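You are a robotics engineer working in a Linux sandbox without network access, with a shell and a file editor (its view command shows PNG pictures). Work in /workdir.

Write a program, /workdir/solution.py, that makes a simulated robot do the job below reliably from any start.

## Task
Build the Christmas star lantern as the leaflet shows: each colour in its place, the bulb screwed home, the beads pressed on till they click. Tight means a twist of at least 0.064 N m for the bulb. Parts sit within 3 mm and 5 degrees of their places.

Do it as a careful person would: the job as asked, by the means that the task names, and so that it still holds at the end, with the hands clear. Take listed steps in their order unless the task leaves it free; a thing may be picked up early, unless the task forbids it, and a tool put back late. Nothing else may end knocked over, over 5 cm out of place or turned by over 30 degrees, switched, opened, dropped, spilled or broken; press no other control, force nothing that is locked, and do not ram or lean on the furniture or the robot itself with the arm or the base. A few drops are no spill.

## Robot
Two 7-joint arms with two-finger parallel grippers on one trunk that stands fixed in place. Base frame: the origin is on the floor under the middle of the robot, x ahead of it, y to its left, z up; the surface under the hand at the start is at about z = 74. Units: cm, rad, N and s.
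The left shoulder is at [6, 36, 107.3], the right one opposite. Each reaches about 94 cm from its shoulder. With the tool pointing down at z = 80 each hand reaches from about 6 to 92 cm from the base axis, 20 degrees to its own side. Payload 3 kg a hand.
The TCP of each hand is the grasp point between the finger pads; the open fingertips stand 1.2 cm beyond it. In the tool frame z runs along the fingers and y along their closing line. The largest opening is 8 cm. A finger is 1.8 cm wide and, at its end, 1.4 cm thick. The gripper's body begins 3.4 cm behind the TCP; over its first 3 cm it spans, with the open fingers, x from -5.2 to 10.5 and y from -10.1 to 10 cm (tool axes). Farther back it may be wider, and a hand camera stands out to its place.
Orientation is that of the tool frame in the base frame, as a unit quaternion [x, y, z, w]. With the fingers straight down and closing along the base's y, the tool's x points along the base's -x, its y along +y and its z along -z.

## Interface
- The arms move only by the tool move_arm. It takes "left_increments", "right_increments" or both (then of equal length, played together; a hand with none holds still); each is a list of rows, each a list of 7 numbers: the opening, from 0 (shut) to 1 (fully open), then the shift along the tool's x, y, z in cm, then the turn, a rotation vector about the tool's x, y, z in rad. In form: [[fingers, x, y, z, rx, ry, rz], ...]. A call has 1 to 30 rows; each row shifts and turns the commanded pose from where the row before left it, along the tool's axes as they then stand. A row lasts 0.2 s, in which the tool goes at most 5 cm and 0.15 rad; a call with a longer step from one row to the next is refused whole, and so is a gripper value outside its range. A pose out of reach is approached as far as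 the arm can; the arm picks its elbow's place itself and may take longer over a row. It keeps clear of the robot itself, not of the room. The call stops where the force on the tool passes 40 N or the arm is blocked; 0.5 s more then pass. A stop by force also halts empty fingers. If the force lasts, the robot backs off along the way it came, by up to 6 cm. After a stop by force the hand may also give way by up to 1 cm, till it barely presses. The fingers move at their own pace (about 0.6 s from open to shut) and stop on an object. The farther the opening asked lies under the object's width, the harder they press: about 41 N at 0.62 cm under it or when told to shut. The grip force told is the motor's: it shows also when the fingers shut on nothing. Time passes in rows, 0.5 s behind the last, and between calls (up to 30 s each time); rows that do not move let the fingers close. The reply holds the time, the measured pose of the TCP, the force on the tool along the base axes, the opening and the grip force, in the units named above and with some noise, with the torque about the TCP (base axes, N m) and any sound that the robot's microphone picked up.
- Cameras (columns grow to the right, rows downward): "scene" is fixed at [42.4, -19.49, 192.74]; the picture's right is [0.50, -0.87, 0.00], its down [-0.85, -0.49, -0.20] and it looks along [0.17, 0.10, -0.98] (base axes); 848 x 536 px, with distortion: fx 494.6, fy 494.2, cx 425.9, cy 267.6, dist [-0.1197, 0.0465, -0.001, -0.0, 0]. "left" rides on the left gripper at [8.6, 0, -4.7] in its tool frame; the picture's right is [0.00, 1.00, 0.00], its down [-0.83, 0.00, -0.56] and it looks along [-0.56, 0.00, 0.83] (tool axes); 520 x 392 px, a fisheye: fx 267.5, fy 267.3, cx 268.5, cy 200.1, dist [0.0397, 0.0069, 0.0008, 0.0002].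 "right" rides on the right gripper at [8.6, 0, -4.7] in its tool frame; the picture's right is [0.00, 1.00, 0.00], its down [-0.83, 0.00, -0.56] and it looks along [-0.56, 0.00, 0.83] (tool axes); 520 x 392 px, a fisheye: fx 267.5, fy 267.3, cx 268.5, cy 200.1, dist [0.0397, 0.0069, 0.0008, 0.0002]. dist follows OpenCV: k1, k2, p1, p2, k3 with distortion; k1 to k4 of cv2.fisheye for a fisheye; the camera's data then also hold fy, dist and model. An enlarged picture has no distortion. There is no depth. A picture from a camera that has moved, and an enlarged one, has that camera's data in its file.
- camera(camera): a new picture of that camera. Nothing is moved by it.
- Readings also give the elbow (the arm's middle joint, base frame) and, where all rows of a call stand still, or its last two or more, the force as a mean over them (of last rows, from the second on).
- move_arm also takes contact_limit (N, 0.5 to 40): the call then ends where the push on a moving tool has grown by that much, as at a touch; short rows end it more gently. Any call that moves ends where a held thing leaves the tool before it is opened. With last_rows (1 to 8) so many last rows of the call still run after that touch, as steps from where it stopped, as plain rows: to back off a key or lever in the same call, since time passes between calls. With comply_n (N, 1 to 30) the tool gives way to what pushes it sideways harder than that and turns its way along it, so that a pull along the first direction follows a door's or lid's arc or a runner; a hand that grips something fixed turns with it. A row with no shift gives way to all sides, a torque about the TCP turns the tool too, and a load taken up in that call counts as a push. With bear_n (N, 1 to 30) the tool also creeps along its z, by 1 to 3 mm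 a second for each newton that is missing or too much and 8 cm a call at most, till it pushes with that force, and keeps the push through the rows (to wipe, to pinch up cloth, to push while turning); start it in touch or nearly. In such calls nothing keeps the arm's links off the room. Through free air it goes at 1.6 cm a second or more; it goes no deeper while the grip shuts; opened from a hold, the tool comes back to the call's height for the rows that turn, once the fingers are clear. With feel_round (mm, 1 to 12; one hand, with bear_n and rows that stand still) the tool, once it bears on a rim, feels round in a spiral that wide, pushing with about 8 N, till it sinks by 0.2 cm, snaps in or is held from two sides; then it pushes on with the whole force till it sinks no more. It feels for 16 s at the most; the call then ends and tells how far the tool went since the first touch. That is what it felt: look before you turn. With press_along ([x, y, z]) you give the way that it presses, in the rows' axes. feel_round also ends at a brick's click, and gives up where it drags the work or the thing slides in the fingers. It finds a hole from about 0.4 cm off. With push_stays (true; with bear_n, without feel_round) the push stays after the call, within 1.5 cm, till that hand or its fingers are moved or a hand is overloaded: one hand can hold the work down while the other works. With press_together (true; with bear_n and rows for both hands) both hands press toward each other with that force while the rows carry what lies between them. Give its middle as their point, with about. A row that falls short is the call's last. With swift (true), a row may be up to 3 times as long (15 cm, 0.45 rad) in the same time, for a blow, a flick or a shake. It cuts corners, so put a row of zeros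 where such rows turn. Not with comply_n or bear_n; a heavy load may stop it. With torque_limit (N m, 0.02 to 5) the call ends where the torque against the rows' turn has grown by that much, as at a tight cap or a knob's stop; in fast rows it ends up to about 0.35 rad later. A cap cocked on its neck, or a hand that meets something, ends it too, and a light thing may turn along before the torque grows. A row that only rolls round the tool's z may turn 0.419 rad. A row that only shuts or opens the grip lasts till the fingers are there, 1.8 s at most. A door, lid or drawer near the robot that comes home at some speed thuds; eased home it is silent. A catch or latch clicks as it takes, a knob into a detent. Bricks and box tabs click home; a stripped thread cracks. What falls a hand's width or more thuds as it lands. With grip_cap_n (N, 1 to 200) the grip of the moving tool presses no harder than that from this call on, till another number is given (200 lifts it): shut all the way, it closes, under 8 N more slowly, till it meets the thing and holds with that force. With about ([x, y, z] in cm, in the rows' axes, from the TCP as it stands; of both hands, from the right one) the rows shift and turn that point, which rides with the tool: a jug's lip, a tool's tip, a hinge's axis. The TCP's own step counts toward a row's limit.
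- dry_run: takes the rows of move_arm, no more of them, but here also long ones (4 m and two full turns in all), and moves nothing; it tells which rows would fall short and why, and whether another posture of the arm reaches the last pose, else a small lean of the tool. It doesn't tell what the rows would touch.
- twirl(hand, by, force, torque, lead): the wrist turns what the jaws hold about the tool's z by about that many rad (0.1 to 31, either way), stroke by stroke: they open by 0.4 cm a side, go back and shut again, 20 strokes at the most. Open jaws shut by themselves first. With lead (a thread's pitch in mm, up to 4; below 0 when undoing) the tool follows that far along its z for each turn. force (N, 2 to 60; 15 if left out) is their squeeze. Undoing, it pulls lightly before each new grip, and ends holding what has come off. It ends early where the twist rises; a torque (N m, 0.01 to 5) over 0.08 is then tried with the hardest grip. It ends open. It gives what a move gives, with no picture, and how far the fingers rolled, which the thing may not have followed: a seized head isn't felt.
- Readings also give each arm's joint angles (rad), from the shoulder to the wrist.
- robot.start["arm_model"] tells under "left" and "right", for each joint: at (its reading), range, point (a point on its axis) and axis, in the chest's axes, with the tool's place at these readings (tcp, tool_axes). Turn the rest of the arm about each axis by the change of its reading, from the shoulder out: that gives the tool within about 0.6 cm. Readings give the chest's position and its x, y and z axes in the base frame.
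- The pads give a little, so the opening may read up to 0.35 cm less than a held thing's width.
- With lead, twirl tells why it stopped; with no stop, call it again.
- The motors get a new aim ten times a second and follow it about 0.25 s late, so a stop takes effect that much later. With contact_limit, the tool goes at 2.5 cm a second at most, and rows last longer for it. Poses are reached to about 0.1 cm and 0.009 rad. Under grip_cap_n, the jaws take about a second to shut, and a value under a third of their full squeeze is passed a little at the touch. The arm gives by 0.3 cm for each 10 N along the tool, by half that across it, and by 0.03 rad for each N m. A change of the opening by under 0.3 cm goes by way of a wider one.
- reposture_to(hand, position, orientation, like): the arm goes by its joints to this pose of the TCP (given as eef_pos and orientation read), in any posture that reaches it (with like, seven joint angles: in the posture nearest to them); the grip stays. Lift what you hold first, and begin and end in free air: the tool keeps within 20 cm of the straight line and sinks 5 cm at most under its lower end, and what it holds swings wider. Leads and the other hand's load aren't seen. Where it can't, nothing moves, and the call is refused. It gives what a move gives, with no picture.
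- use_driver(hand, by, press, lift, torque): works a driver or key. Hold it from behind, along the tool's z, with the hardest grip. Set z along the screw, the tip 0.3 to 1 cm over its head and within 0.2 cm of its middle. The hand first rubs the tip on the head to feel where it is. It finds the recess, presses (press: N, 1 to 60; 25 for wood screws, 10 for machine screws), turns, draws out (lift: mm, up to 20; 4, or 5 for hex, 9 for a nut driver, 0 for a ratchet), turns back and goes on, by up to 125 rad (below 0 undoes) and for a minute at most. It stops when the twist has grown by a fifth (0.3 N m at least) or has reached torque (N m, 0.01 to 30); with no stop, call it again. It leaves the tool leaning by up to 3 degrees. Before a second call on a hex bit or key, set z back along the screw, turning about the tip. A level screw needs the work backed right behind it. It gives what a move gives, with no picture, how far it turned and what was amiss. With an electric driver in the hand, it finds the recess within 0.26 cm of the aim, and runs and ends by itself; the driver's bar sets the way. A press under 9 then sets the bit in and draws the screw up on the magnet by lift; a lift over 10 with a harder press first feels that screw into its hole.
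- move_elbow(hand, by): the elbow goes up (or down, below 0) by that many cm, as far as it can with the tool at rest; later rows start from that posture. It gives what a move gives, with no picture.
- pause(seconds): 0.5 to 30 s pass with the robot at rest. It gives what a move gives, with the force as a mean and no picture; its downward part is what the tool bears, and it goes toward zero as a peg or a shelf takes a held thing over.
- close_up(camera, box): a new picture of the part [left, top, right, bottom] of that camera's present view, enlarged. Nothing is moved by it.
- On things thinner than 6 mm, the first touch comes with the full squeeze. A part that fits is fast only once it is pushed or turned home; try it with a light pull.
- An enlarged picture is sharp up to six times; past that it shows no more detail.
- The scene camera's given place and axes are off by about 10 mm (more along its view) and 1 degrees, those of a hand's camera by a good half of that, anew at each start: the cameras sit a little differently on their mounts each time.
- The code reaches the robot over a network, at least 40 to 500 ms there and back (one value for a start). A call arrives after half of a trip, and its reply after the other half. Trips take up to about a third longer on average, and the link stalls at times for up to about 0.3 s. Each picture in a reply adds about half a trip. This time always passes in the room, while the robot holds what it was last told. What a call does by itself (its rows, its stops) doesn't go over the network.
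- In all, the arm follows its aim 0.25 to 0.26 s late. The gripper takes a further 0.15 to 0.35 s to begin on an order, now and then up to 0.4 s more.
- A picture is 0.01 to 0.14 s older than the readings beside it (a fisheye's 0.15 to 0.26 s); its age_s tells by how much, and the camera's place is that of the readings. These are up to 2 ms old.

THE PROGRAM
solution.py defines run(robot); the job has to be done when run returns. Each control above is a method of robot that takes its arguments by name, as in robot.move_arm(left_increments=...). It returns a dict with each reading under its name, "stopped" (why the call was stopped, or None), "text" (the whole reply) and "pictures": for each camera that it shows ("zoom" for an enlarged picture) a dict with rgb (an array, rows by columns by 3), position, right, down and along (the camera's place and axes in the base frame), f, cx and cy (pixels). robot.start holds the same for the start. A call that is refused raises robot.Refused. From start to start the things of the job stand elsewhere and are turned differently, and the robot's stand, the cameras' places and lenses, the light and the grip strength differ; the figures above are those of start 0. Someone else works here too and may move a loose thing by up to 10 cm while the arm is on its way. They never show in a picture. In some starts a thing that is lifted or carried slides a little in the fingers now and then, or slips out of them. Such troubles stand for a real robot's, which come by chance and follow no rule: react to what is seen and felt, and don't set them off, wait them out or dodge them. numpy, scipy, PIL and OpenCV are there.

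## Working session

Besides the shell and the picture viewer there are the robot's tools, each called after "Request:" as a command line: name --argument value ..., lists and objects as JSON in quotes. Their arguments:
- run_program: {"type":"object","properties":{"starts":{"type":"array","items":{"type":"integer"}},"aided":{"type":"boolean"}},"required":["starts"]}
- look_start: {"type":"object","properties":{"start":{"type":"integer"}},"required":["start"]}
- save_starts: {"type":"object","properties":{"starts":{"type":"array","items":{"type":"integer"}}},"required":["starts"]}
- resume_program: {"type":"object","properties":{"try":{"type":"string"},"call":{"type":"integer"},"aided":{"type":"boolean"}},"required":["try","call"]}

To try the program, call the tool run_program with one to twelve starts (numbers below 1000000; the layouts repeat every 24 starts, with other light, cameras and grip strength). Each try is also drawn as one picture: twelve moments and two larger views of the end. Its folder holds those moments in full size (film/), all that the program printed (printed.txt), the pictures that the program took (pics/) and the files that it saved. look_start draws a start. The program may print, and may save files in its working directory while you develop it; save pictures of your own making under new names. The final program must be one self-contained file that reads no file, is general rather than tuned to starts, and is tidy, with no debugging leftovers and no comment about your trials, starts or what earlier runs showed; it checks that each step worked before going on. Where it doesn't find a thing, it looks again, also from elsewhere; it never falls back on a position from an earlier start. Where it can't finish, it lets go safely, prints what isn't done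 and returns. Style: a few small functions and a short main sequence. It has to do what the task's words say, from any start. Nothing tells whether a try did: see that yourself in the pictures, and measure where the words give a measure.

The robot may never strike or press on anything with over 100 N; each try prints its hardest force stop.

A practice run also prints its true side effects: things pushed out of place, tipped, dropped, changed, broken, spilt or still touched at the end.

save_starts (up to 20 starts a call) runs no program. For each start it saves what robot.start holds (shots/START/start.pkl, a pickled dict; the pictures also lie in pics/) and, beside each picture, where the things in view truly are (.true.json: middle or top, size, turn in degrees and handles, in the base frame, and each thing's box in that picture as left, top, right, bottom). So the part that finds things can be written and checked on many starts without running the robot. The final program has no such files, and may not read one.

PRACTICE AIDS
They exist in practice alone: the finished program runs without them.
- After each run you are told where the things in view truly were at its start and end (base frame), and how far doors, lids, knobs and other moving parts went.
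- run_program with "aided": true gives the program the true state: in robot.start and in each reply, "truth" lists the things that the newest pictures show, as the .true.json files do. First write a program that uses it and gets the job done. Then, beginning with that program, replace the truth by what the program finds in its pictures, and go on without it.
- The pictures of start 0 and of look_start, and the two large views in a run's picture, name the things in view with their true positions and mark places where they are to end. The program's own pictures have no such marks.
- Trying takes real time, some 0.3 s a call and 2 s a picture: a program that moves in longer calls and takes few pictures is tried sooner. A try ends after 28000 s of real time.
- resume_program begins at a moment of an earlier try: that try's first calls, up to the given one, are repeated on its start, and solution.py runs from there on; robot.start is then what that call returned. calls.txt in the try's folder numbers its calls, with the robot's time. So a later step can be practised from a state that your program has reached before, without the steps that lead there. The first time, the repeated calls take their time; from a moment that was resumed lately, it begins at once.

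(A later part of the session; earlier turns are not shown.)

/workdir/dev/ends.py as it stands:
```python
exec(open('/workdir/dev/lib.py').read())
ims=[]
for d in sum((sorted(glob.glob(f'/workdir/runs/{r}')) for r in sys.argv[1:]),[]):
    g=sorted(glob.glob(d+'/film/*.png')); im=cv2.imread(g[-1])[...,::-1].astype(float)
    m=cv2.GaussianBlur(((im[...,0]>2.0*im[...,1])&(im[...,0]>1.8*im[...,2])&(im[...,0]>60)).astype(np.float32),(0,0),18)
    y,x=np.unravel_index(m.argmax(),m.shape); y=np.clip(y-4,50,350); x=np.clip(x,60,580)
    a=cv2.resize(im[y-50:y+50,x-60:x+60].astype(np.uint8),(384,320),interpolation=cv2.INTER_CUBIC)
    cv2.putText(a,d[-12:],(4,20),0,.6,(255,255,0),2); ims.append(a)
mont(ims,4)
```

View /tmp/m.png

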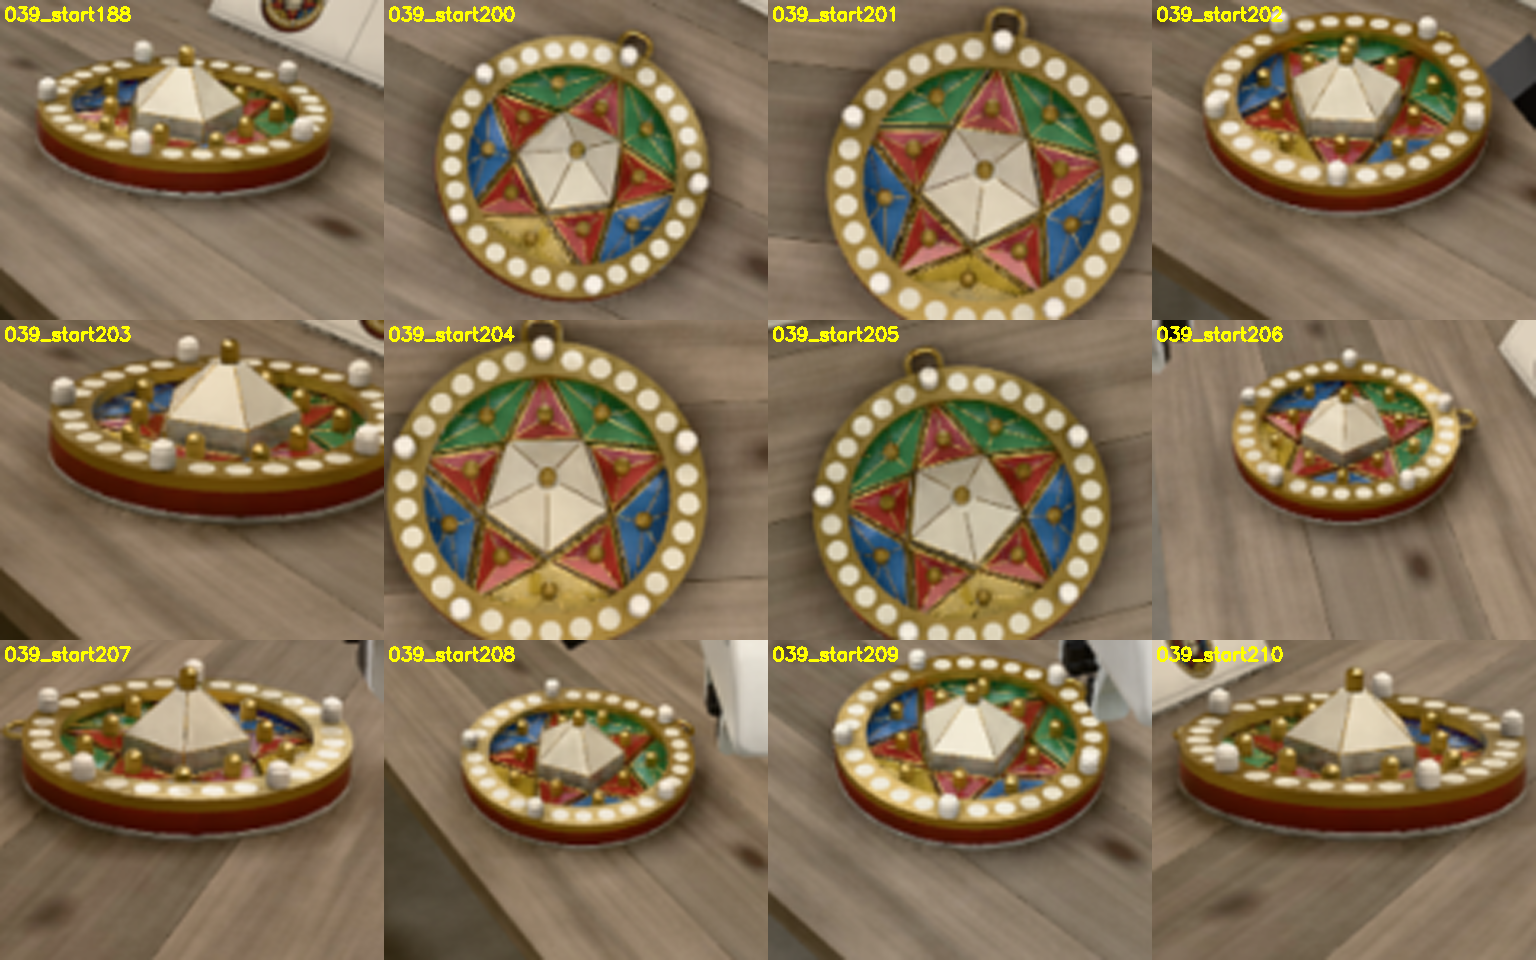

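Request:
run_program --starts '[211,212,213,214,215,216,217,218,219,220,221,222]'

```text
start 211: the program ran to its end; ended at 898 s after 457 calls; force stops 0; side effects: none; picture: runs/040_start211/film.png
truly, at the start (base frame, cm): lantern frame middle [67.9, -25.6, 76.1], turned -96.0 degrees; star point middle [47.9, -41.9, 75.4], turned -104.0 degrees; fan pane middle [73.8, 20.5, 75.4], turned 1.0 degrees; star point middle [48.0, -51.5, 75.4], turned -101.0 degrees; fan pane middle [57.1, -3.7, 75.4], turned -87.0 degrees; star point middle [48.4, -59.5, 75.4], turned -76.0 degrees; fan pane middle [64.9, -3.8, 75.4], turned -88.0 degrees; star point middle [55.6, -73.9, 75.4], turned 121.0 degrees; fan pane middle [75.9, -3.5, 75.4], turned -104.0 degrees; star point middle [47.4, -10.0, 75.4], turned -88.0 degrees; fan pane middle [70.9, 7.4, 75.4], turned -7.0 degrees; shell dome middle [71.0, -57.9, 77.7], turned -68.0 degrees; reflector middle [58.0, 14.0, 74.7], turned 89.0 degrees; hoop middle [69.6, -54.3, 74.4], turned -84.0 degrees; bulb middle [50.6, -0.1, 76.0], turned 83.0 degrees; bead middle [67.2, 15.0, 74.8], turned -157.0 degrees
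truly, at the end (base frame, cm): lantern frame middle [67.5, -25.8, 76.1], turned -97.0 degrees; star point middle [59.6, -29.1, 76.0], turned 120.0 degrees; fan pane middle [71.7, -31.0, 76.0], turned -133.0 degrees; star point middle [69.0, -19.1, 76.0], turned -24.0 degrees; fan pane middle [62.6, -32.8, 76.0], turned 155.0 degrees; star point middle [60.7, -20.7, 76.0], turned 47.0 degrees; fan pane middle [58.1, -24.6, 76.0], turned 84.0 degrees; star point middle [73.2, -26.5, 76.0], turned -97.0 degrees; fan pane middle [64.5, -17.8, 76.0], turned 11.0 degrees; star point middle [67.3, -32.7, 76.0], turned -169.0 degrees; fan pane middle [73.0, -21.7, 76.0], turned -61.0 degrees; shell dome middle [65.9, -26.0, 78.3], turned -25.0 degrees; hoop middle [66.0, -25.7, 76.7], turned -97.0 degrees; bead middle [57.7, -17.9, 78.0], turned 124.0 degrees; bead middle [70.8, -15.4, 78.0], turned -40.0 degrees; bead middle [56.1, -31.1, 78.0], turned 28.0 degrees
Mishap: the star point is no longer there.
The lantern is built.

start 212: the program ran to its end; ended at 934 s after 458 calls; force stops 0; side effects: none; picture: runs/040_start212/film.png
truly, at the start (base frame, cm): lantern frame middle [71.1, -24.3, 76.1], turned -90.0 degrees; star point middle [54.6, -43.6, 75.4], turned -96.0 degrees; fan pane middle [83.8, 15.1, 75.4], turned 156.0 degrees; star point middle [53.0, -51.9, 75.4], turned -91.0 degrees; fan pane middle [63.5, -2.8, 75.4], turned -91.0 degrees; star point middle [52.4, -59.3, 75.4], turned -84.0 degrees; fan pane middle [70.6, -2.7, 75.4], turned -95.0 degrees; star point middle [50.8, -77.2, 75.4], turned -10.0 degrees; fan pane middle [83.0, -5.1, 75.4], turned 166.0 degrees; star point middle [54.6, -5.7, 75.4],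 turned -93.0 degrees; fan pane middle [70.3, 20.3, 75.4], turned 73.0 degrees; shell dome middle [75.3, -52.9, 77.7], turned -63.0 degrees; reflector middle [52.6, 1.9, 74.7], turned 71.0 degrees; hoop middle [73.2, -56.0, 74.4], turned -76.0 degrees; bulb middle [47.9, -8.4, 76.0], turned -49.0 degrees; bead middle [59.7, 6.7, 74.8], turned 40.0 degrees
truly, at the end (base frame, cm): lantern frame middle [71.1, -24.5, 76.1], turned -90.0 degrees; star point middle [71.7, -17.6, 76.0], turned -18.0 degrees; fan pane middle [76.0, -19.9, 76.0], turned -54.0 degrees; star point middle [63.8, -20.2, 76.0], turned 53.0 degrees; fan pane middle [67.1, -16.9, 76.0], turned 18.0 degrees; star point middle [63.7, -28.7, 76.0], turned 125.0 degrees; fan pane middle [61.6, -24.3, 76.0], turned 90.0 degrees; star point middle [76.7, -24.5, 76.0], turned -90.0 degrees; fan pane middle [67.1, -32.0, 76.0], turned 162.0 degrees; star point middle [71.7, -31.3, 76.0], turned -162.0 degrees; fan pane middle [75.9, -29.1, 76.0], turned -127.0 degrees; shell dome middle [69.1, -24.4, 78.3], turned -90.0 degrees; reflector middle [69.5, -24.5, 75.2], turned 50.0 degrees; hoop middle [69.5, -24.5, 76.7], turned -90.0 degrees; bulb middle [69.5, -24.5, 77.0], turned -69.0 degrees; bead middle [60.4, -17.8, 78.0], turned -12.0 degrees
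Mishap: the green fan pane is no longer there.
The lantern is built.

start 213: the program ran to its end; ended at 759 s after 401 calls; force stops 0; side effects: none; picture: runs/040_start213/film.png
truly, at the start (base frame, cm): lantern frame middle [68.1, -31.3, 76.1], turned -91.0 degrees; star point middle [48.8, -42.9, 75.4], turned -98.0 degrees; fan pane middle [76.5, 19.8, 75.4], turned 85.0 degrees; star point middle [47.5, -53.0, 75.4], turned -80.0 degrees; fan pane middle [58.4, -7.4, 75.4], turned -85.0 degrees; star point middle [45.1, -82.0, 75.4], turned 57.0 degrees; fan pane middle [66.2, -6.8, 75.4], turned -91.0 degrees; star point middle [46.7, -67.5, 75.4], turned 86.0 degrees; fan pane middle [76.6, -12.9, 75.4], turned 12.0 degrees; star point middle [50.0, -11.5, 75.4], turned -90.0 degrees; fan pane middle [57.6, 22.2, 75.4], turned 45.0 degrees; shell dome middle [68.4, -62.4, 77.7], turned -44.0 degrees; reflector middle [64.5, 4.4, 74.7], turned -50.0 degrees; hoop middle [67.5, -60.5, 74.4], turned -76.0 degrees; bulb middle [44.9, -23.2, 76.0], turned 118.0 degrees; bead middle [55.1, 3.1, 74.8], turned 32.0 degrees
truly, at the end (base frame, cm): lantern frame middle [68.0, -31.6, 76.1], turned -92.0 degrees; star point middle [68.8, -24.8, 76.0], turned -20.0 degrees; fan pane middle [73.0, -27.1, 76.0], turned -56.0 degrees; star point middle [73.6, -31.8, 76.0], turned -92.0 degrees; fan pane middle [63.8, -39.1, 76.0], turned 160.0 degrees; star point middle [68.5, -38.5, 76.0], turned -164.0 degrees; fan pane middle [58.6, -31.4, 76.0], turned 88.0 degrees; star point middle [60.7, -27.0, 76.0], turned 52.0 degrees; fan pane middle [64.2, -23.9, 76.0], turned 16.0 degrees; star point middle [60.5, -35.6, 76.0],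 turned 124.0 degrees; fan pane middle [72.8, -36.4, 76.0], turned -128.0 degrees; shell dome middle [66.4, -32.0, 78.3], turned -20.0 degrees; reflector middle [66.5, -31.5, 75.2], turned -102.0 degrees; hoop middle [66.5, -31.6, 76.7], turned -92.0 degrees; bulb middle [66.5, -31.5, 77.0], turned 127.0 degrees; bead middle [57.6, -24.6, 78.0], turned -15.0 degrees
Mishap: the star point is no longer there.
The lantern is built.

start 214: the program ran to its end; ended at 1124 s after 466 calls; force stops 0; side effects: none; picture: runs/040_start214/film.png
truly, at the start (base frame, cm): lantern frame middle [74.6, -13.6, 76.1], turned -90.0 degrees; star point middle [57.4, -34.5, 75.4], turned -91.0 degrees; fan pane middle [94.4, 28.4, 75.4], turned -62.0 degrees; star point middle [55.7, -42.2, 75.4], turned 175.0 degrees; fan pane middle [67.2, 6.5, 75.4], turned -90.0 degrees; star point middle [62.0, -68.7, 75.4], turned -153.0 degrees; fan pane middle [75.4, 7.2, 75.4], turned -89.0 degrees; star point middle [56.9, -57.8, 75.4], turned -15.0 degrees; fan pane middle [85.3, 12.8, 75.4], turned 58.0 degrees; star point middle [55.5, -0.4, 75.4], turned 148.0 degrees; fan pane middle [72.9, 33.3, 75.4], turned 169.0 degrees; shell dome middle [79.2, -44.7, 77.7], turned -91.0 degrees; reflector middle [67.1, 21.7, 74.7], turned 31.0 degrees; hoop middle [77.5, -45.5, 74.4], turned -76.0 degrees; bulb middle [55.4, 11.4, 76.0], turned -102.0 degrees; bead middle [60.8, 10.4, 74.8], turned -71.0 degrees
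truly, at the end (base frame, cm): lantern frame middle [71.7, -16.1, 76.1], turned -89.0 degrees; star point middle [72.5, -22.9, 76.0], turned -161.0 degrees; fan pane middle [76.6, -11.3, 76.0], turned -53.0 degrees; star point middle [64.4, -20.4, 76.0], turned 127.0 degrees; fan pane middle [67.9, -23.7, 76.0], turned 163.0 degrees; star point middle [64.3, -11.9, 76.0], turned 55.0 degrees; fan pane middle [62.2, -16.3, 76.0], turned 91.0 degrees; star point middle [77.4, -16.0, 76.0], turned -89.0 degrees; fan pane middle [67.6, -8.5, 76.0], turned 19.0 degrees; star point middle [72.3, -9.1, 76.0], turned -17.0 degrees; fan pane middle [76.7, -20.5, 76.0], turned -125.0 degrees; shell dome middle [69.7, -16.0, 78.3], turned -89.0 degrees; hoop middle [70.1, -16.1, 76.7], turned -89.0 degrees; bead middle [81.4, -16.0, 78.0], turned -73.0 degrees; bead middle [73.7, -26.8, 78.0], turned 83.0 degrees; bead middle [73.5, -5.3, 78.0], turned 110.0 degrees
The lantern is built.

start 215: the program ran to its end; ended at 982 s after 523 calls; force stops 0; side effects: none; picture: runs/040_start215/film.png
truly, at the start (base frame, cm): lantern frame middle [67.8, -29.9, 76.1], turned -85.0 degrees; star point middle [42.7, -48.0, 75.4], turned 143.0 degrees; fan pane middle [75.6, 13.1, 75.4], turned 92.0 degrees; star point middle [48.9, -57.1, 75.4], turned -91.0 degrees; fan pane middle [55.1, -9.0, 75.4], turned -89.0 degrees; star point middle [46.9, -67.2, 75.4], turned -72.0 degrees; fan pane middle [63.5, -8.2, 75.4], turned -105.0 degrees; star point middle [57.7, -84.9, 75.4], turned -148.0 degrees; fan pane middle [83.1, -5.2, 75.4], turned -33.0 degrees; star point middle [46.6, -17.8, 75.4], turned 156.0 degrees; fan pane middle [67.4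, 6.0, 75.4], turned -74.0 degrees; shell dome middle [67.5, -61.7, 77.7], turned -55.0 degrees; reflector middle [49.9, 22.5, 74.7], turned 131.0 degrees; hoop middle [69.6, -61.6, 74.4], turned -62.0 degrees; bulb middle [56.5, 5.7, 76.0], turned 19.0 degrees; bead middle [44.8, -4.0, 74.8], turned 56.0 degrees
truly, at the end (base frame, cm): lantern frame middle [67.1, -30.4, 76.1], turned -88.0 degrees; star point middle [68.2, -37.2, 76.0], turned -160.0 degrees; fan pane middle [72.0, -25.6, 76.0], turned -52.0 degrees; star point middle [59.6, -26.3, 76.0], turned 56.0 degrees; fan pane middle [63.4, -38.2, 76.0], turned 165.0 degrees; star point middle [67.5, -23.5, 76.0], turned -16.0 degrees; fan pane middle [57.6, -30.8, 76.0], turned 93.0 degrees; star point middle [72.9, -30.2, 76.0], turned -88.0 degrees; fan pane middle [62.9, -23.0, 76.0], turned 20.0 degrees; star point middle [59.9, -34.9, 76.0], turned 128.0 degrees; fan pane middle [72.1, -35.0, 76.0], turned -123.0 degrees; shell dome middle [65.5, -30.8, 78.3], turned -16.0 degrees; reflector middle [65.6, -30.5, 75.2], turned 83.0 degrees; hoop middle [65.5, -30.5, 76.7], turned -16.0 degrees; bulb middle [65.6, -30.4, 77.0], turned -7.0 degrees; bead middle [69.5, -41.0, 78.0], turned 2.0 degrees
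Mishap: the right arm did not get there: stopped in row 9 (right hand): the held thing left the tool; the commanded pose is now the measured one.
The lantern is built.

start 216: the program ran to its end; ended at 1001 s after 536 calls; force stops 0; side effects: none; picture: runs/040_start216/film.png
truly, at the start (base frame, cm): lantern frame middle [70.5, -15.0, 76.1], turned -2.0 degrees; star point middle [54.6, -33.6, 75.4], turned -96.0 degrees; fan pane middle [90.7, 23.8, 75.4], turned -110.0 degrees; star point middle [54.6, -41.5, 75.4], turned -90.0 degrees; fan pane middle [62.2, 6.5, 75.4], turned -90.0 degrees; star point middle [54.3, -70.3, 75.4], turned -155.0 degrees; fan pane middle [69.1, 8.1, 75.4], turned -85.0 degrees; star point middle [49.6, -53.8, 75.4], turned 86.0 degrees; fan pane middle [80.8, 8.8, 75.4], turned -98.0 degrees; star point middle [54.3, 9.0, 75.4], turned -86.0 degrees; fan pane middle [70.3, 24.5, 75.4], turned -92.0 degrees; shell dome middle [74.0, -46.8, 77.7], turned -85.0 degrees; reflector middle [60.0, 32.3, 74.7], turned 61.0 degrees; hoop middle [73.5, -49.9, 74.4], turned -100.0 degrees; bulb middle [51.2, 16.3, 76.0], turned 45.0 degrees; bead middle [63.6, 15.4, 74.8], turned 97.0 degrees
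truly, at the end (base frame, cm): lantern frame middle [70.1, -14.6, 76.1], turned -1.0 degrees; star point middle [63.3, -13.9, 76.0], turned 71.0 degrees; fan pane middle [65.6, -9.7, 76.0], turned 35.0 degrees; star point middle [65.8, -22.0, 76.0], turned 143.0 degrees; fan pane middle [62.6, -18.5, 76.0], turned 107.0 degrees; star point middle [77.0, -14.2, 76.0], turned -73.0 degrees; fan pane middle [70.1, -24.2, 76.0], turned 179.0 degrees; star point middle [70.2, -9.0, 76.0], turned -2.0 degrees; fan pane middle [77.5, -18.7, 76.0], turned -109.0 degrees; star point middle [74.2, -22.1, 76.0], turned -145.0 degrees; fan pane middle [74.9, -9.9, 76.0], turned -36.0 degrees; shell dome middle [69.6, -16.3, 78.3], turned -73.0 degrees; reflector middle [70.1, -16.2, 75.2], turned -1.0 degrees; hoop middle [70.2, -16.2, 76.7], turned -1.0 degrees; bulb middle [70.1, -16.2, 77.0], turned 34.0 degrees; bead middle [70.3, -4.9, 78.0], turned 74.0 degrees
Mishap: the star point is no longer there.
The lantern is built.

start 217: the program ran to its end; ended at 890 s after 434 calls; force stops 0; side effects: none; picture: runs/040_start217/film.png
truly, at the start (base frame, cm): lantern frame middle [65.6, -21.4, 76.1], turned -87.0 degrees; star point middle [43.7, -37.0, 75.4], turned 24.0 degrees; fan pane middle [69.2, 16.6, 75.4], turned -81.0 degrees; star point middle [48.7, -46.3, 75.4], turned -90.0 degrees; fan pane middle [57.9, 0.7, 75.4], turned -96.0 degrees; star point middle [47.9, -59.0, 75.4], turned -98.0 degrees; fan pane middle [65.7, 3.0, 75.4], turned -87.0 degrees; star point middle [65.4, -71.2, 75.4], turned 140.0 degrees; fan pane middle [75.7, 2.4, 75.4], turned -49.0 degrees; star point middle [48.7, -1.7, 75.4], turned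 47.0 degrees; fan pane middle [58.5, 26.4, 75.4], turned -76.0 degrees; shell dome middle [66.9, -49.6, 77.7], turned -67.0 degrees; reflector middle [59.3, 14.8, 74.7], turned -149.0 degrees; hoop middle [67.7, -50.7, 74.4], turned -89.0 degrees; bulb middle [45.1, 12.3, 76.0], turned -161.0 degrees; bead middle [86.5, 6.9, 74.8], turned -72.0 degrees
truly, at the end (base frame, cm): lantern frame middle [65.3, -21.8, 76.1], turned -89.0 degrees; star point middle [65.9, -15.0, 76.0], turned -17.0 degrees; fan pane middle [70.3, -26.3, 76.0], turned -125.0 degrees; star point middle [57.9, -17.6, 76.0], turned 55.0 degrees; fan pane middle [61.3, -14.3, 76.0], turned 19.0 degrees; star point middle [58.0, -26.1, 76.0], turned 126.0 degrees; fan pane middle [55.9, -22.0, 76.0], turned 91.0 degrees; star point middle [71.0, -21.7, 76.0], turned -89.0 degrees; fan pane middle [61.4, -29.4, 76.0], turned 163.0 degrees; star point middle [66.1, -28.7, 76.0], turned -162.0 degrees; fan pane middle [70.2, -17.2, 76.0], turned -53.0 degrees; shell dome middle [63.4, -21.9, 78.3], turned -89.0 degrees; hoop middle [63.8, -21.8, 76.7], turned -90.0 degrees; bead middle [75.1, -21.7, 78.0], turned 51.0 degrees; bead middle [54.7, -28.6, 78.0], turned 134.0 degrees; bead middle [54.6, -15.3, 78.0], turned 121.0 degrees
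The lantern is built.

start 218: the program ran to its end; ended at 991 s after 477 calls; force stops 0; side effects: none; picture: runs/040_start218/film.png
truly, at the start (base frame, cm): lantern frame middle [68.8, -21.7, 76.1], turned -91.0 degrees; star point middle [48.1, -34.3, 75.4], turned 58.0 degrees; fan pane middle [85.3, 17.6, 75.4], turned -20.0 degrees; star point middle [63.9, -75.1, 75.4], turned 168.0 degrees; fan pane middle [58.1, 4.6, 75.4], turned -84.0 degrees; star point middle [49.1, -52.6, 75.4], turned -80.0 degrees; fan pane middle [68.6, 6.0, 75.4], turned 97.0 degrees; star point middle [50.4, -73.4, 75.4], turned 137.0 degrees; fan pane middle [79.4, 1.3, 75.4], turned 64.0 degrees; star point middle [48.5, -1.8, 75.4], turned -151.0 degrees; fan pane middle [68.1, 20.0, 75.4], turned 85.0 degrees; shell dome middle [64.0, -52.5, 77.7], turned -79.0 degrees; reflector middle [59.4, 16.7, 74.7], turned -83.0 degrees; hoop middle [68.7, -53.4, 74.4], turned -83.0 degrees; bulb middle [47.7, 12.8, 76.0], turned 176.0 degrees; bead middle [50.1, 7.4, 74.8], turned -178.0 degrees
truly, at the end (base frame, cm): lantern frame middle [68.5, -22.0, 76.1], turned -91.0 degrees; star point middle [74.1, -22.3, 76.0], turned -91.0 degrees; fan pane middle [73.3, -26.7, 76.0], turned -127.0 degrees; star point middle [69.0, -28.9, 76.0], turned -163.0 degrees; fan pane middle [64.7, -14.4, 76.0], turned 17.0 degrees; star point middle [69.4, -15.2, 76.0], turned -19.0 degrees; fan pane middle [59.1, -21.8, 76.0], turned 89.0 degrees; star point middle [61.1, -26.1, 76.0], turned 124.0 degrees; fan pane middle [64.4, -29.4, 76.0], turned 160.0 degrees; star point middle [61.2, -17.7, 76.0], turned 53.0 degrees; fan pane middle [73.5, -17.4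, 76.0], turned -55.0 degrees; shell dome middle [66.9, -22.4, 78.3], turned -19.0 degrees; reflector middle [67.0, -22.0, 75.2], turned -95.0 degrees; hoop middle [67.0, -22.1, 76.7], turned -91.0 degrees; bulb middle [67.0, -22.0, 77.0], turned 155.0 degrees; bead middle [70.7, -11.3, 78.0], turned -178.0 degrees
Mishap: the fingers did not get the star point.
The lantern is built.

start 219: the program ran to its end; ended at 1124 s after 522 calls; force stops 0; side effects: none; picture: runs/040_start219/film.png
truly, at the start (base frame, cm): lantern frame middle [62.4, -15.4, 76.1], turned -90.0 degrees; star point middle [46.2, -34.3, 75.4], turned -95.0 degrees; fan pane middle [83.9, 18.3, 75.4], turned 3.0 degrees; star point middle [49.6, -41.5, 75.4], turned -90.0 degrees; fan pane middle [55.4, 7.9, 75.4], turned -88.0 degrees; star point middle [48.7, -50.5, 75.4], turned 170.0 degrees; fan pane middle [66.3, 6.8, 75.4], turned 94.0 degrees; star point middle [52.5, -67.5, 75.4], turned -177.0 degrees; fan pane middle [77.6, 6.8, 75.4], turned 40.0 degrees; star point middle [42.8, -2.0, 75.4], turned 160.0 degrees; fan pane middle [63.6, 32.5, 75.4], turned -36.0 degrees; shell dome middle [64.9, -37.9, 77.7], turned -94.0 degrees; reflector middle [56.3, 21.0, 74.7], turned -7.0 degrees; hoop middle [66.2, -42.3, 74.4], turned -93.0 degrees; bulb middle [65.9, 19.4, 76.0], turned -58.0 degrees; bead middle [50.1, 29.7, 74.8], turned -9.0 degrees
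truly, at the end (base frame, cm): lantern frame middle [62.1, -16.1, 76.1], turned -91.0 degrees; star point middle [62.7, -23.0, 76.0], turned -163.0 degrees; fan pane middle [66.9, -20.8, 76.0], turned -127.0 degrees; star point middle [54.8, -11.8, 76.0], turned 53.0 degrees; fan pane middle [58.3, -8.5, 76.0], turned 16.0 degrees; star point middle [62.8, -9.3, 76.0], turned -19.0 degrees; fan pane middle [52.7, -15.9, 76.0], turned 89.0 degrees; star point middle [54.5, -20.2, 76.0], turned 125.0 degrees; fan pane middle [58.0, -23.5, 76.0], turned 161.0 degrees; star point middle [67.8, -16.2, 76.0], turned -91.0 degrees; fan pane middle [67.1, -11.5, 76.0], turned -55.0 degrees; shell dome middle [60.4, -16.5, 78.3], turned -19.0 degrees; hoop middle [60.6, -16.1, 76.7], turned -91.0 degrees; bead middle [64.2, -5.4, 78.0], turned 0.0 degrees; bead middle [51.2, -22.5, 78.0], turned 61.0 degrees; bead middle [71.8, -16.3, 78.0], turned -172.0 degrees
The lantern is built.

start 220: the program ran to its end; ended at 1033 s after 543 calls; force stops 0; side effects: none; picture: runs/040_start220/film.png
truly, at the start (base frame, cm): lantern frame middle [63.7, -16.4, 76.1], turned -91.0 degrees; star point middle [44.1, -28.1, 75.4], turned -179.0 degrees; fan pane middle [78.7, 32.7, 75.4], turned 177.0 degrees; star point middle [47.2, -36.6, 75.4], turned -88.0 degrees; fan pane middle [60.0, 4.8, 75.4], turned -94.0 degrees; star point middle [48.2, -44.3, 75.4], turned -105.0 degrees; fan pane middle [72.7, 18.2, 75.4], turned 166.0 degrees; star point middle [50.1, -62.7, 75.4], turned -158.0 degrees; fan pane middle [77.0, 5.5, 75.4], turned -82.0 degrees; star point middle [50.2, 3.5, 75.4], turned 176.0 degrees; fan pane middle [83.7,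 21.4, 75.4], turned 92.0 degrees; shell dome middle [68.9, -42.3, 77.7], turned -58.0 degrees; reflector middle [58.7, 30.6, 74.7], turned 62.0 degrees; hoop middle [67.0, -44.0, 74.4], turned -83.0 degrees; bulb middle [61.2, 18.5, 76.0], turned -120.0 degrees; bead middle [44.5, -13.2, 74.8], turned -147.0 degrees
truly, at the end (base frame, cm): lantern frame middle [63.9, -16.9, 76.1], turned -91.0 degrees; star point middle [69.6, -17.1, 76.0], turned -91.0 degrees; fan pane middle [68.6, -21.7, 76.0], turned -127.0 degrees; star point middle [64.4, -23.8, 76.0], turned -163.0 degrees; fan pane middle [60.0, -9.3, 76.0], turned 17.0 degrees; star point middle [56.4, -21.0, 76.0], turned 125.0 degrees; fan pane middle [54.5, -16.7, 76.0], turned 89.0 degrees; star point middle [56.6, -12.6, 76.0], turned 54.0 degrees; fan pane middle [59.8, -24.3, 76.0], turned 162.0 degrees; star point middle [64.8, -10.2, 76.0], turned -19.0 degrees; fan pane middle [68.9, -12.4, 76.0], turned -55.0 degrees; shell dome middle [62.3, -17.3, 78.3], turned -19.0 degrees; reflector middle [62.4, -16.9, 75.2], turned -35.0 degrees; hoop middle [62.3, -17.0, 76.7], turned -91.0 degrees; bead middle [73.7, -17.1, 78.0], turned -123.0 degrees; bead middle [53.3, -10.1, 78.0], turned 84.0 degrees
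Mishap: the reflector is no longer there.
Mishap: the left arm did not get there: stopped in row 7 (left hand): the held thing left the tool; the commanded pose is now the measured one.
The lantern is built.

start 221: the program ran to its end; ended at 1002 s after 525 calls; force stops 0; side effects: none; picture: runs/040_start221/film.png
truly, at the start (base frame, cm): lantern frame middle [66.3, -16.5, 76.1], turned -88.0 degrees; star point middle [46.4, -8.9, 75.4], turned -15.0 degrees; fan pane middle [80.5, 30.4, 75.4], turned 18.0 degrees; star point middle [47.1, -38.5, 75.4], turned -126.0 degrees; fan pane middle [57.2, 6.5, 75.4], turned -90.0 degrees; star point middle [46.8, -51.4, 75.4], turned -93.0 degrees; fan pane middle [66.9, 19.0, 75.4], turned -92.0 degrees; star point middle [42.0, -68.9, 75.4], turned 158.0 degrees; fan pane middle [76.8, 4.9, 75.4], turned -112.0 degrees; star point middle [75.8, 18.6, 75.4], turned 29.0 degrees; fan pane middle [66.4, 34.8, 75.4], turned 34.0 degrees; shell dome middle [69.6, -47.9, 77.7], turned -46.0 degrees; reflector middle [50.7, 35.5, 74.7], turned 55.0 degrees; hoop middle [67.1, -49.7, 74.4], turned -79.0 degrees; bulb middle [45.0, 15.9, 76.0], turned -68.0 degrees; bead middle [56.6, 17.1, 74.8], turned 118.0 degrees
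truly, at the end (base frame, cm): lantern frame middle [65.9, -16.5, 76.1], turned -88.0 degrees; star point middle [66.2, -9.6, 76.0], turned -16.0 degrees; fan pane middle [71.0, -20.8, 76.0], turned -124.0 degrees; star point middle [58.6, -20.9, 76.0], turned 128.0 degrees; fan pane middle [62.2, -24.2, 76.0], turned 164.0 degrees; star point middle [58.3, -12.5, 76.0], turned 56.0 degrees; fan pane middle [56.4, -16.8, 76.0], turned 92.0 degrees; star point middle [66.8, -23.3, 76.0], turned -160.0 degrees; fan pane middle [61.5, -9.1, 76.0], turned 20.0 degrees; star point middle [71.5, -16.4, 76.0], turned -88.0 degrees; fan pane middle [70.6, -11.6, 76.0], turned -51.0 degrees; shell dome middle [64.1, -17.0, 78.3], turned -16.0 degrees; hoop middle [64.3, -16.5, 76.7], turned -88.0 degrees; bead middle [75.6, -16.1, 78.0], turned 34.0 degrees; bead middle [55.0, -10.2, 78.0], turned -63.0 degrees; bead middle [55.4, -23.5, 78.0], turned 7.0 degrees
Mishap: the green fan pane is no longer there.
The lantern is built.

start 222: the program ran to its end; ended at 1080 s after 505 calls; force stops 0; side effects: none; picture: runs/040_start222/film.png
truly, at the start (base frame, cm): lantern frame middle [68.6, -19.7, 76.1], turned -96.0 degrees; star point middle [47.2, -33.7, 75.4], turned -95.0 degrees; fan pane middle [73.8, 21.6, 75.4], turned 101.0 degrees; star point middle [48.6, -45.2, 75.4], turned -83.0 degrees; fan pane middle [56.6, 2.0, 75.4], turned -110.0 degrees; star point middle [48.8, -54.4, 75.4], turned -89.0 degrees; fan pane middle [65.7, 3.0, 75.4], turned -87.0 degrees; star point middle [46.6, -62.5, 75.4], turned -84.0 degrees; fan pane middle [73.3, 4.2, 75.4], turned -82.0 degrees; star point middle [46.5, 1.5, 75.4], turned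 77.0 degrees; fan pane middle [63.2, 20.2, 75.4], turned 102.0 degrees; shell dome middle [65.1, -52.2, 77.7], turned -49.0 degrees; reflector middle [47.3, 32.9, 74.7], turned -39.0 degrees; hoop middle [67.5, -50.7, 74.4], turned -77.0 degrees; bulb middle [54.7, 16.1, 76.0], turned -94.0 degrees; bead middle [80.2, 15.2, 74.8], turned -42.0 degrees
truly, at the end (base frame, cm): lantern frame middle [68.4, -20.2, 76.1], turned -97.0 degrees; star point middle [74.1, -20.9, 76.0], turned -96.0 degrees; fan pane middle [72.8, -25.4, 76.0], turned -133.0 degrees; star point middle [69.9, -13.6, 76.0], turned -25.0 degrees; fan pane middle [65.4, -12.3, 76.0], turned 11.0 degrees; star point middle [61.6, -15.2, 76.0], turned 48.0 degrees; fan pane middle [59.0, -19.0, 76.0], turned 83.0 degrees; star point middle [60.5, -23.6, 76.0], turned 119.0 degrees; fan pane middle [63.5, -27.3, 76.0], turned 155.0 degrees; star point middle [68.3, -27.2, 76.0], turned -169.0 degrees; fan pane middle [73.8, -16.2, 76.0], turned -61.0 degrees; shell dome middle [66.7, -20.5, 78.3], turned -25.0 degrees; hoop middle [66.9, -20.1, 76.7], turned -25.0 degrees; bead middle [78.1, -21.4, 78.0], turned -136.0 degrees; bead middle [69.0, -31.1, 78.0], turned -70.0 degrees; bead middle [71.6, -9.8, 78.0], turned -153.0 degrees
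The lantern is built.
```

```bash
cd /workdir && python3 dev/ends.py '040_*' && ls runs/040_start215 && ls dev && wc -l solution.py
```

```text
calls.txt
film
film.png
pics
printed.txt
solution.py
ba0.py
base.py
blob.py
chk.py
digest.py
dims.json
dims.py
dome188.py
ed.py
ends.py
ends2.py
eng.py
final.py
final_027.py
final_035.py
final_038.py
final_039.py
firsts.py
free.py
lg.sh
lib.py
main_beads.py
main_final.py
main_full.py
main_fumble.py
main_offset.py
main_refl.py
main_topple.py
margins.py
mk.sh
mont.py
probe.py
replay.py
s2.sh
sum.sh
top.sh
tops.py
tr.sh
zooms.py
1496 solution.py
```

View /tmp/m.png

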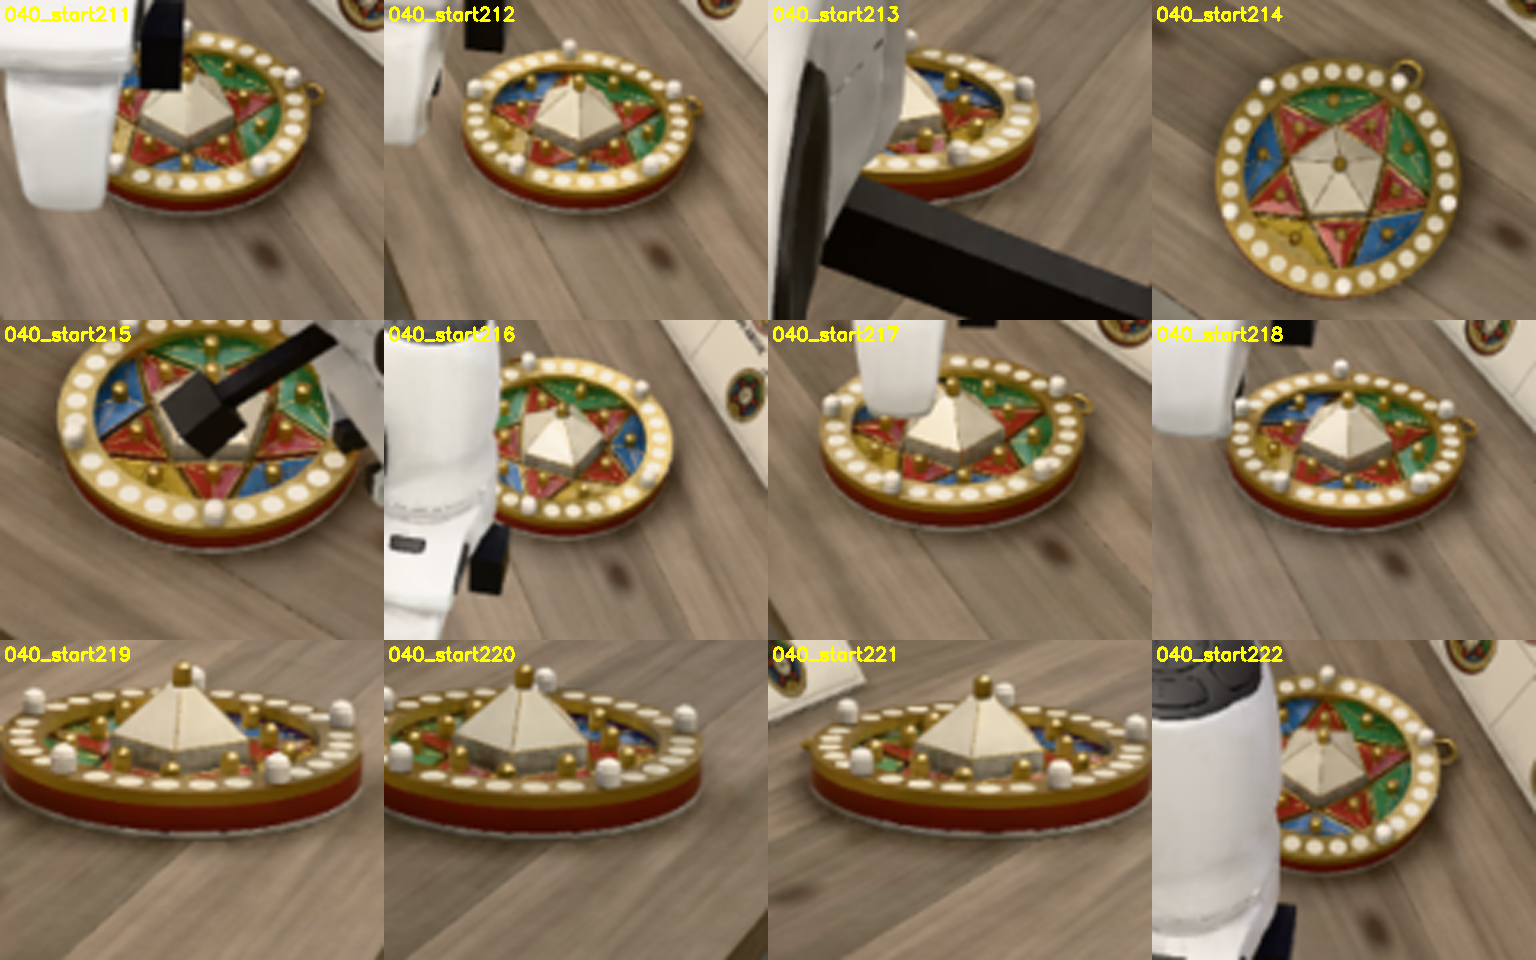

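```bash
cd /workdir && cat dev/tops.py; echo ----; cat dev/ends2.py; echo ----; cat dev/digest.py; ls runs/040_start215/pics | tail -8; tail -12 runs/040_start215/calls.txt | cut -c1-220; ls runs/040_start215/film
```

```text
exec(open('/workdir/dev/lib.py').read())
ims=[]
for d in sum((sorted(glob.glob(f'/workdir/runs/{r}')) for r in sys.argv[1:]),[]):
    st=pickle.load(open(d+'/fits.pkl','rb'))['states']
    if not st: continue
    im=cv2.imread(sorted(glob.glob(d+'/survey*.jpg'))[0])[...,::-1].copy()
    last=st[max(st)]
    n=5*im.shape[0]*im.shape[1]
    wood,paper,leaf,clutter,top=np.unpackbits(last['table'][1])[:n].reshape(5,*im.shape[:2])
    cv2.drawContours(im,cv2.findContours(top,cv2.RETR_LIST,cv2.CHAIN_APPROX_NONE)[0],-1,(255,0,0),2)
    cv2.putText(im,d[-12:]+f' {len(st)}',(4,430),0,.7,(255,255,0),2); ims.append(im)
mont(ims,4,size=400)
----
import sys, glob, cv2, numpy as np
ims=[]
for d in sum((sorted(glob.glob(f'/workdir/runs/{r}')) for r in sys.argv[2:]),[]):
    full=cv2.imread(d+'/film.png')
    im=full[400:600,960:1280].astype(float)
    m=cv2.GaussianBlur(((im[...,2]>2.0*im[...,1])&(im[...,2]>1.8*im[...,0])&(im[...,2]>60)).astype(np.float32),(0,0),9)
    y,x=np.unravel_index(m.argmax(),m.shape); y=np.clip(y-6,35,165); x=np.clip(x,45,275)
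    a=cv2.resize(im[y-35:y+35,x-45:x+45].astype(np.uint8),(360,280),interpolation=cv2.INTER_CUBIC)
    cv2.putText(a,d[-12:],(4,20),0,.6,(0,255,255),2); ims.append(a)
while len(ims)%4: ims.append(np.zeros_like(ims[0]))
cv2.imwrite(sys.argv[1],np.vstack([np.hstack(ims[i:i+4]) for i in range(0,len(ims),4)]))
----
import sys
for r in sys.argv[2:]:
    L=[l.split() for l in open(f'/workdir/runs/{r}/calls.txt')]
    t=0;out=''
    for n,s,_,k in L:
        s=float(s)
        out+= ('\n%s Z'%n if k=='close_up' else ' C' if k=='camera' else ' p' if k=='pause' else ' T%.0f'%(s-t) if k=='twirl' else ' %.1f'%(s-t))
        t=s
    rows=out.split('\n'); print(r); print('\n'.join(eval('rows['+sys.argv[1]+']')))
547_zoom.json
547_zoom.png
551_zoom.json
551_zoom.png
558_zoom.json
558_zoom.png
568_zoom.json
568_zoom.png
512 965.1 s move_arm
513 965.3 s close_up
514 966.6 s move_arm
515 968.2 s move_arm
516 969.2 s move_arm
517 972.1 s move_arm
518 974.4 s move_arm
519 976.2 s move_arm
520 977.4 s move_arm
521 978.8 s move_arm
522 978.9 s close_up
523 982.4 s move_arm
00_0s.png
01_22s.png
02_60s.png
03_84s.png
04_112s.png
05_253s.png
06_333s.png
07_414s.png
08_513s.png
09_639s.png
10_835s.png
11_982s.png
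```

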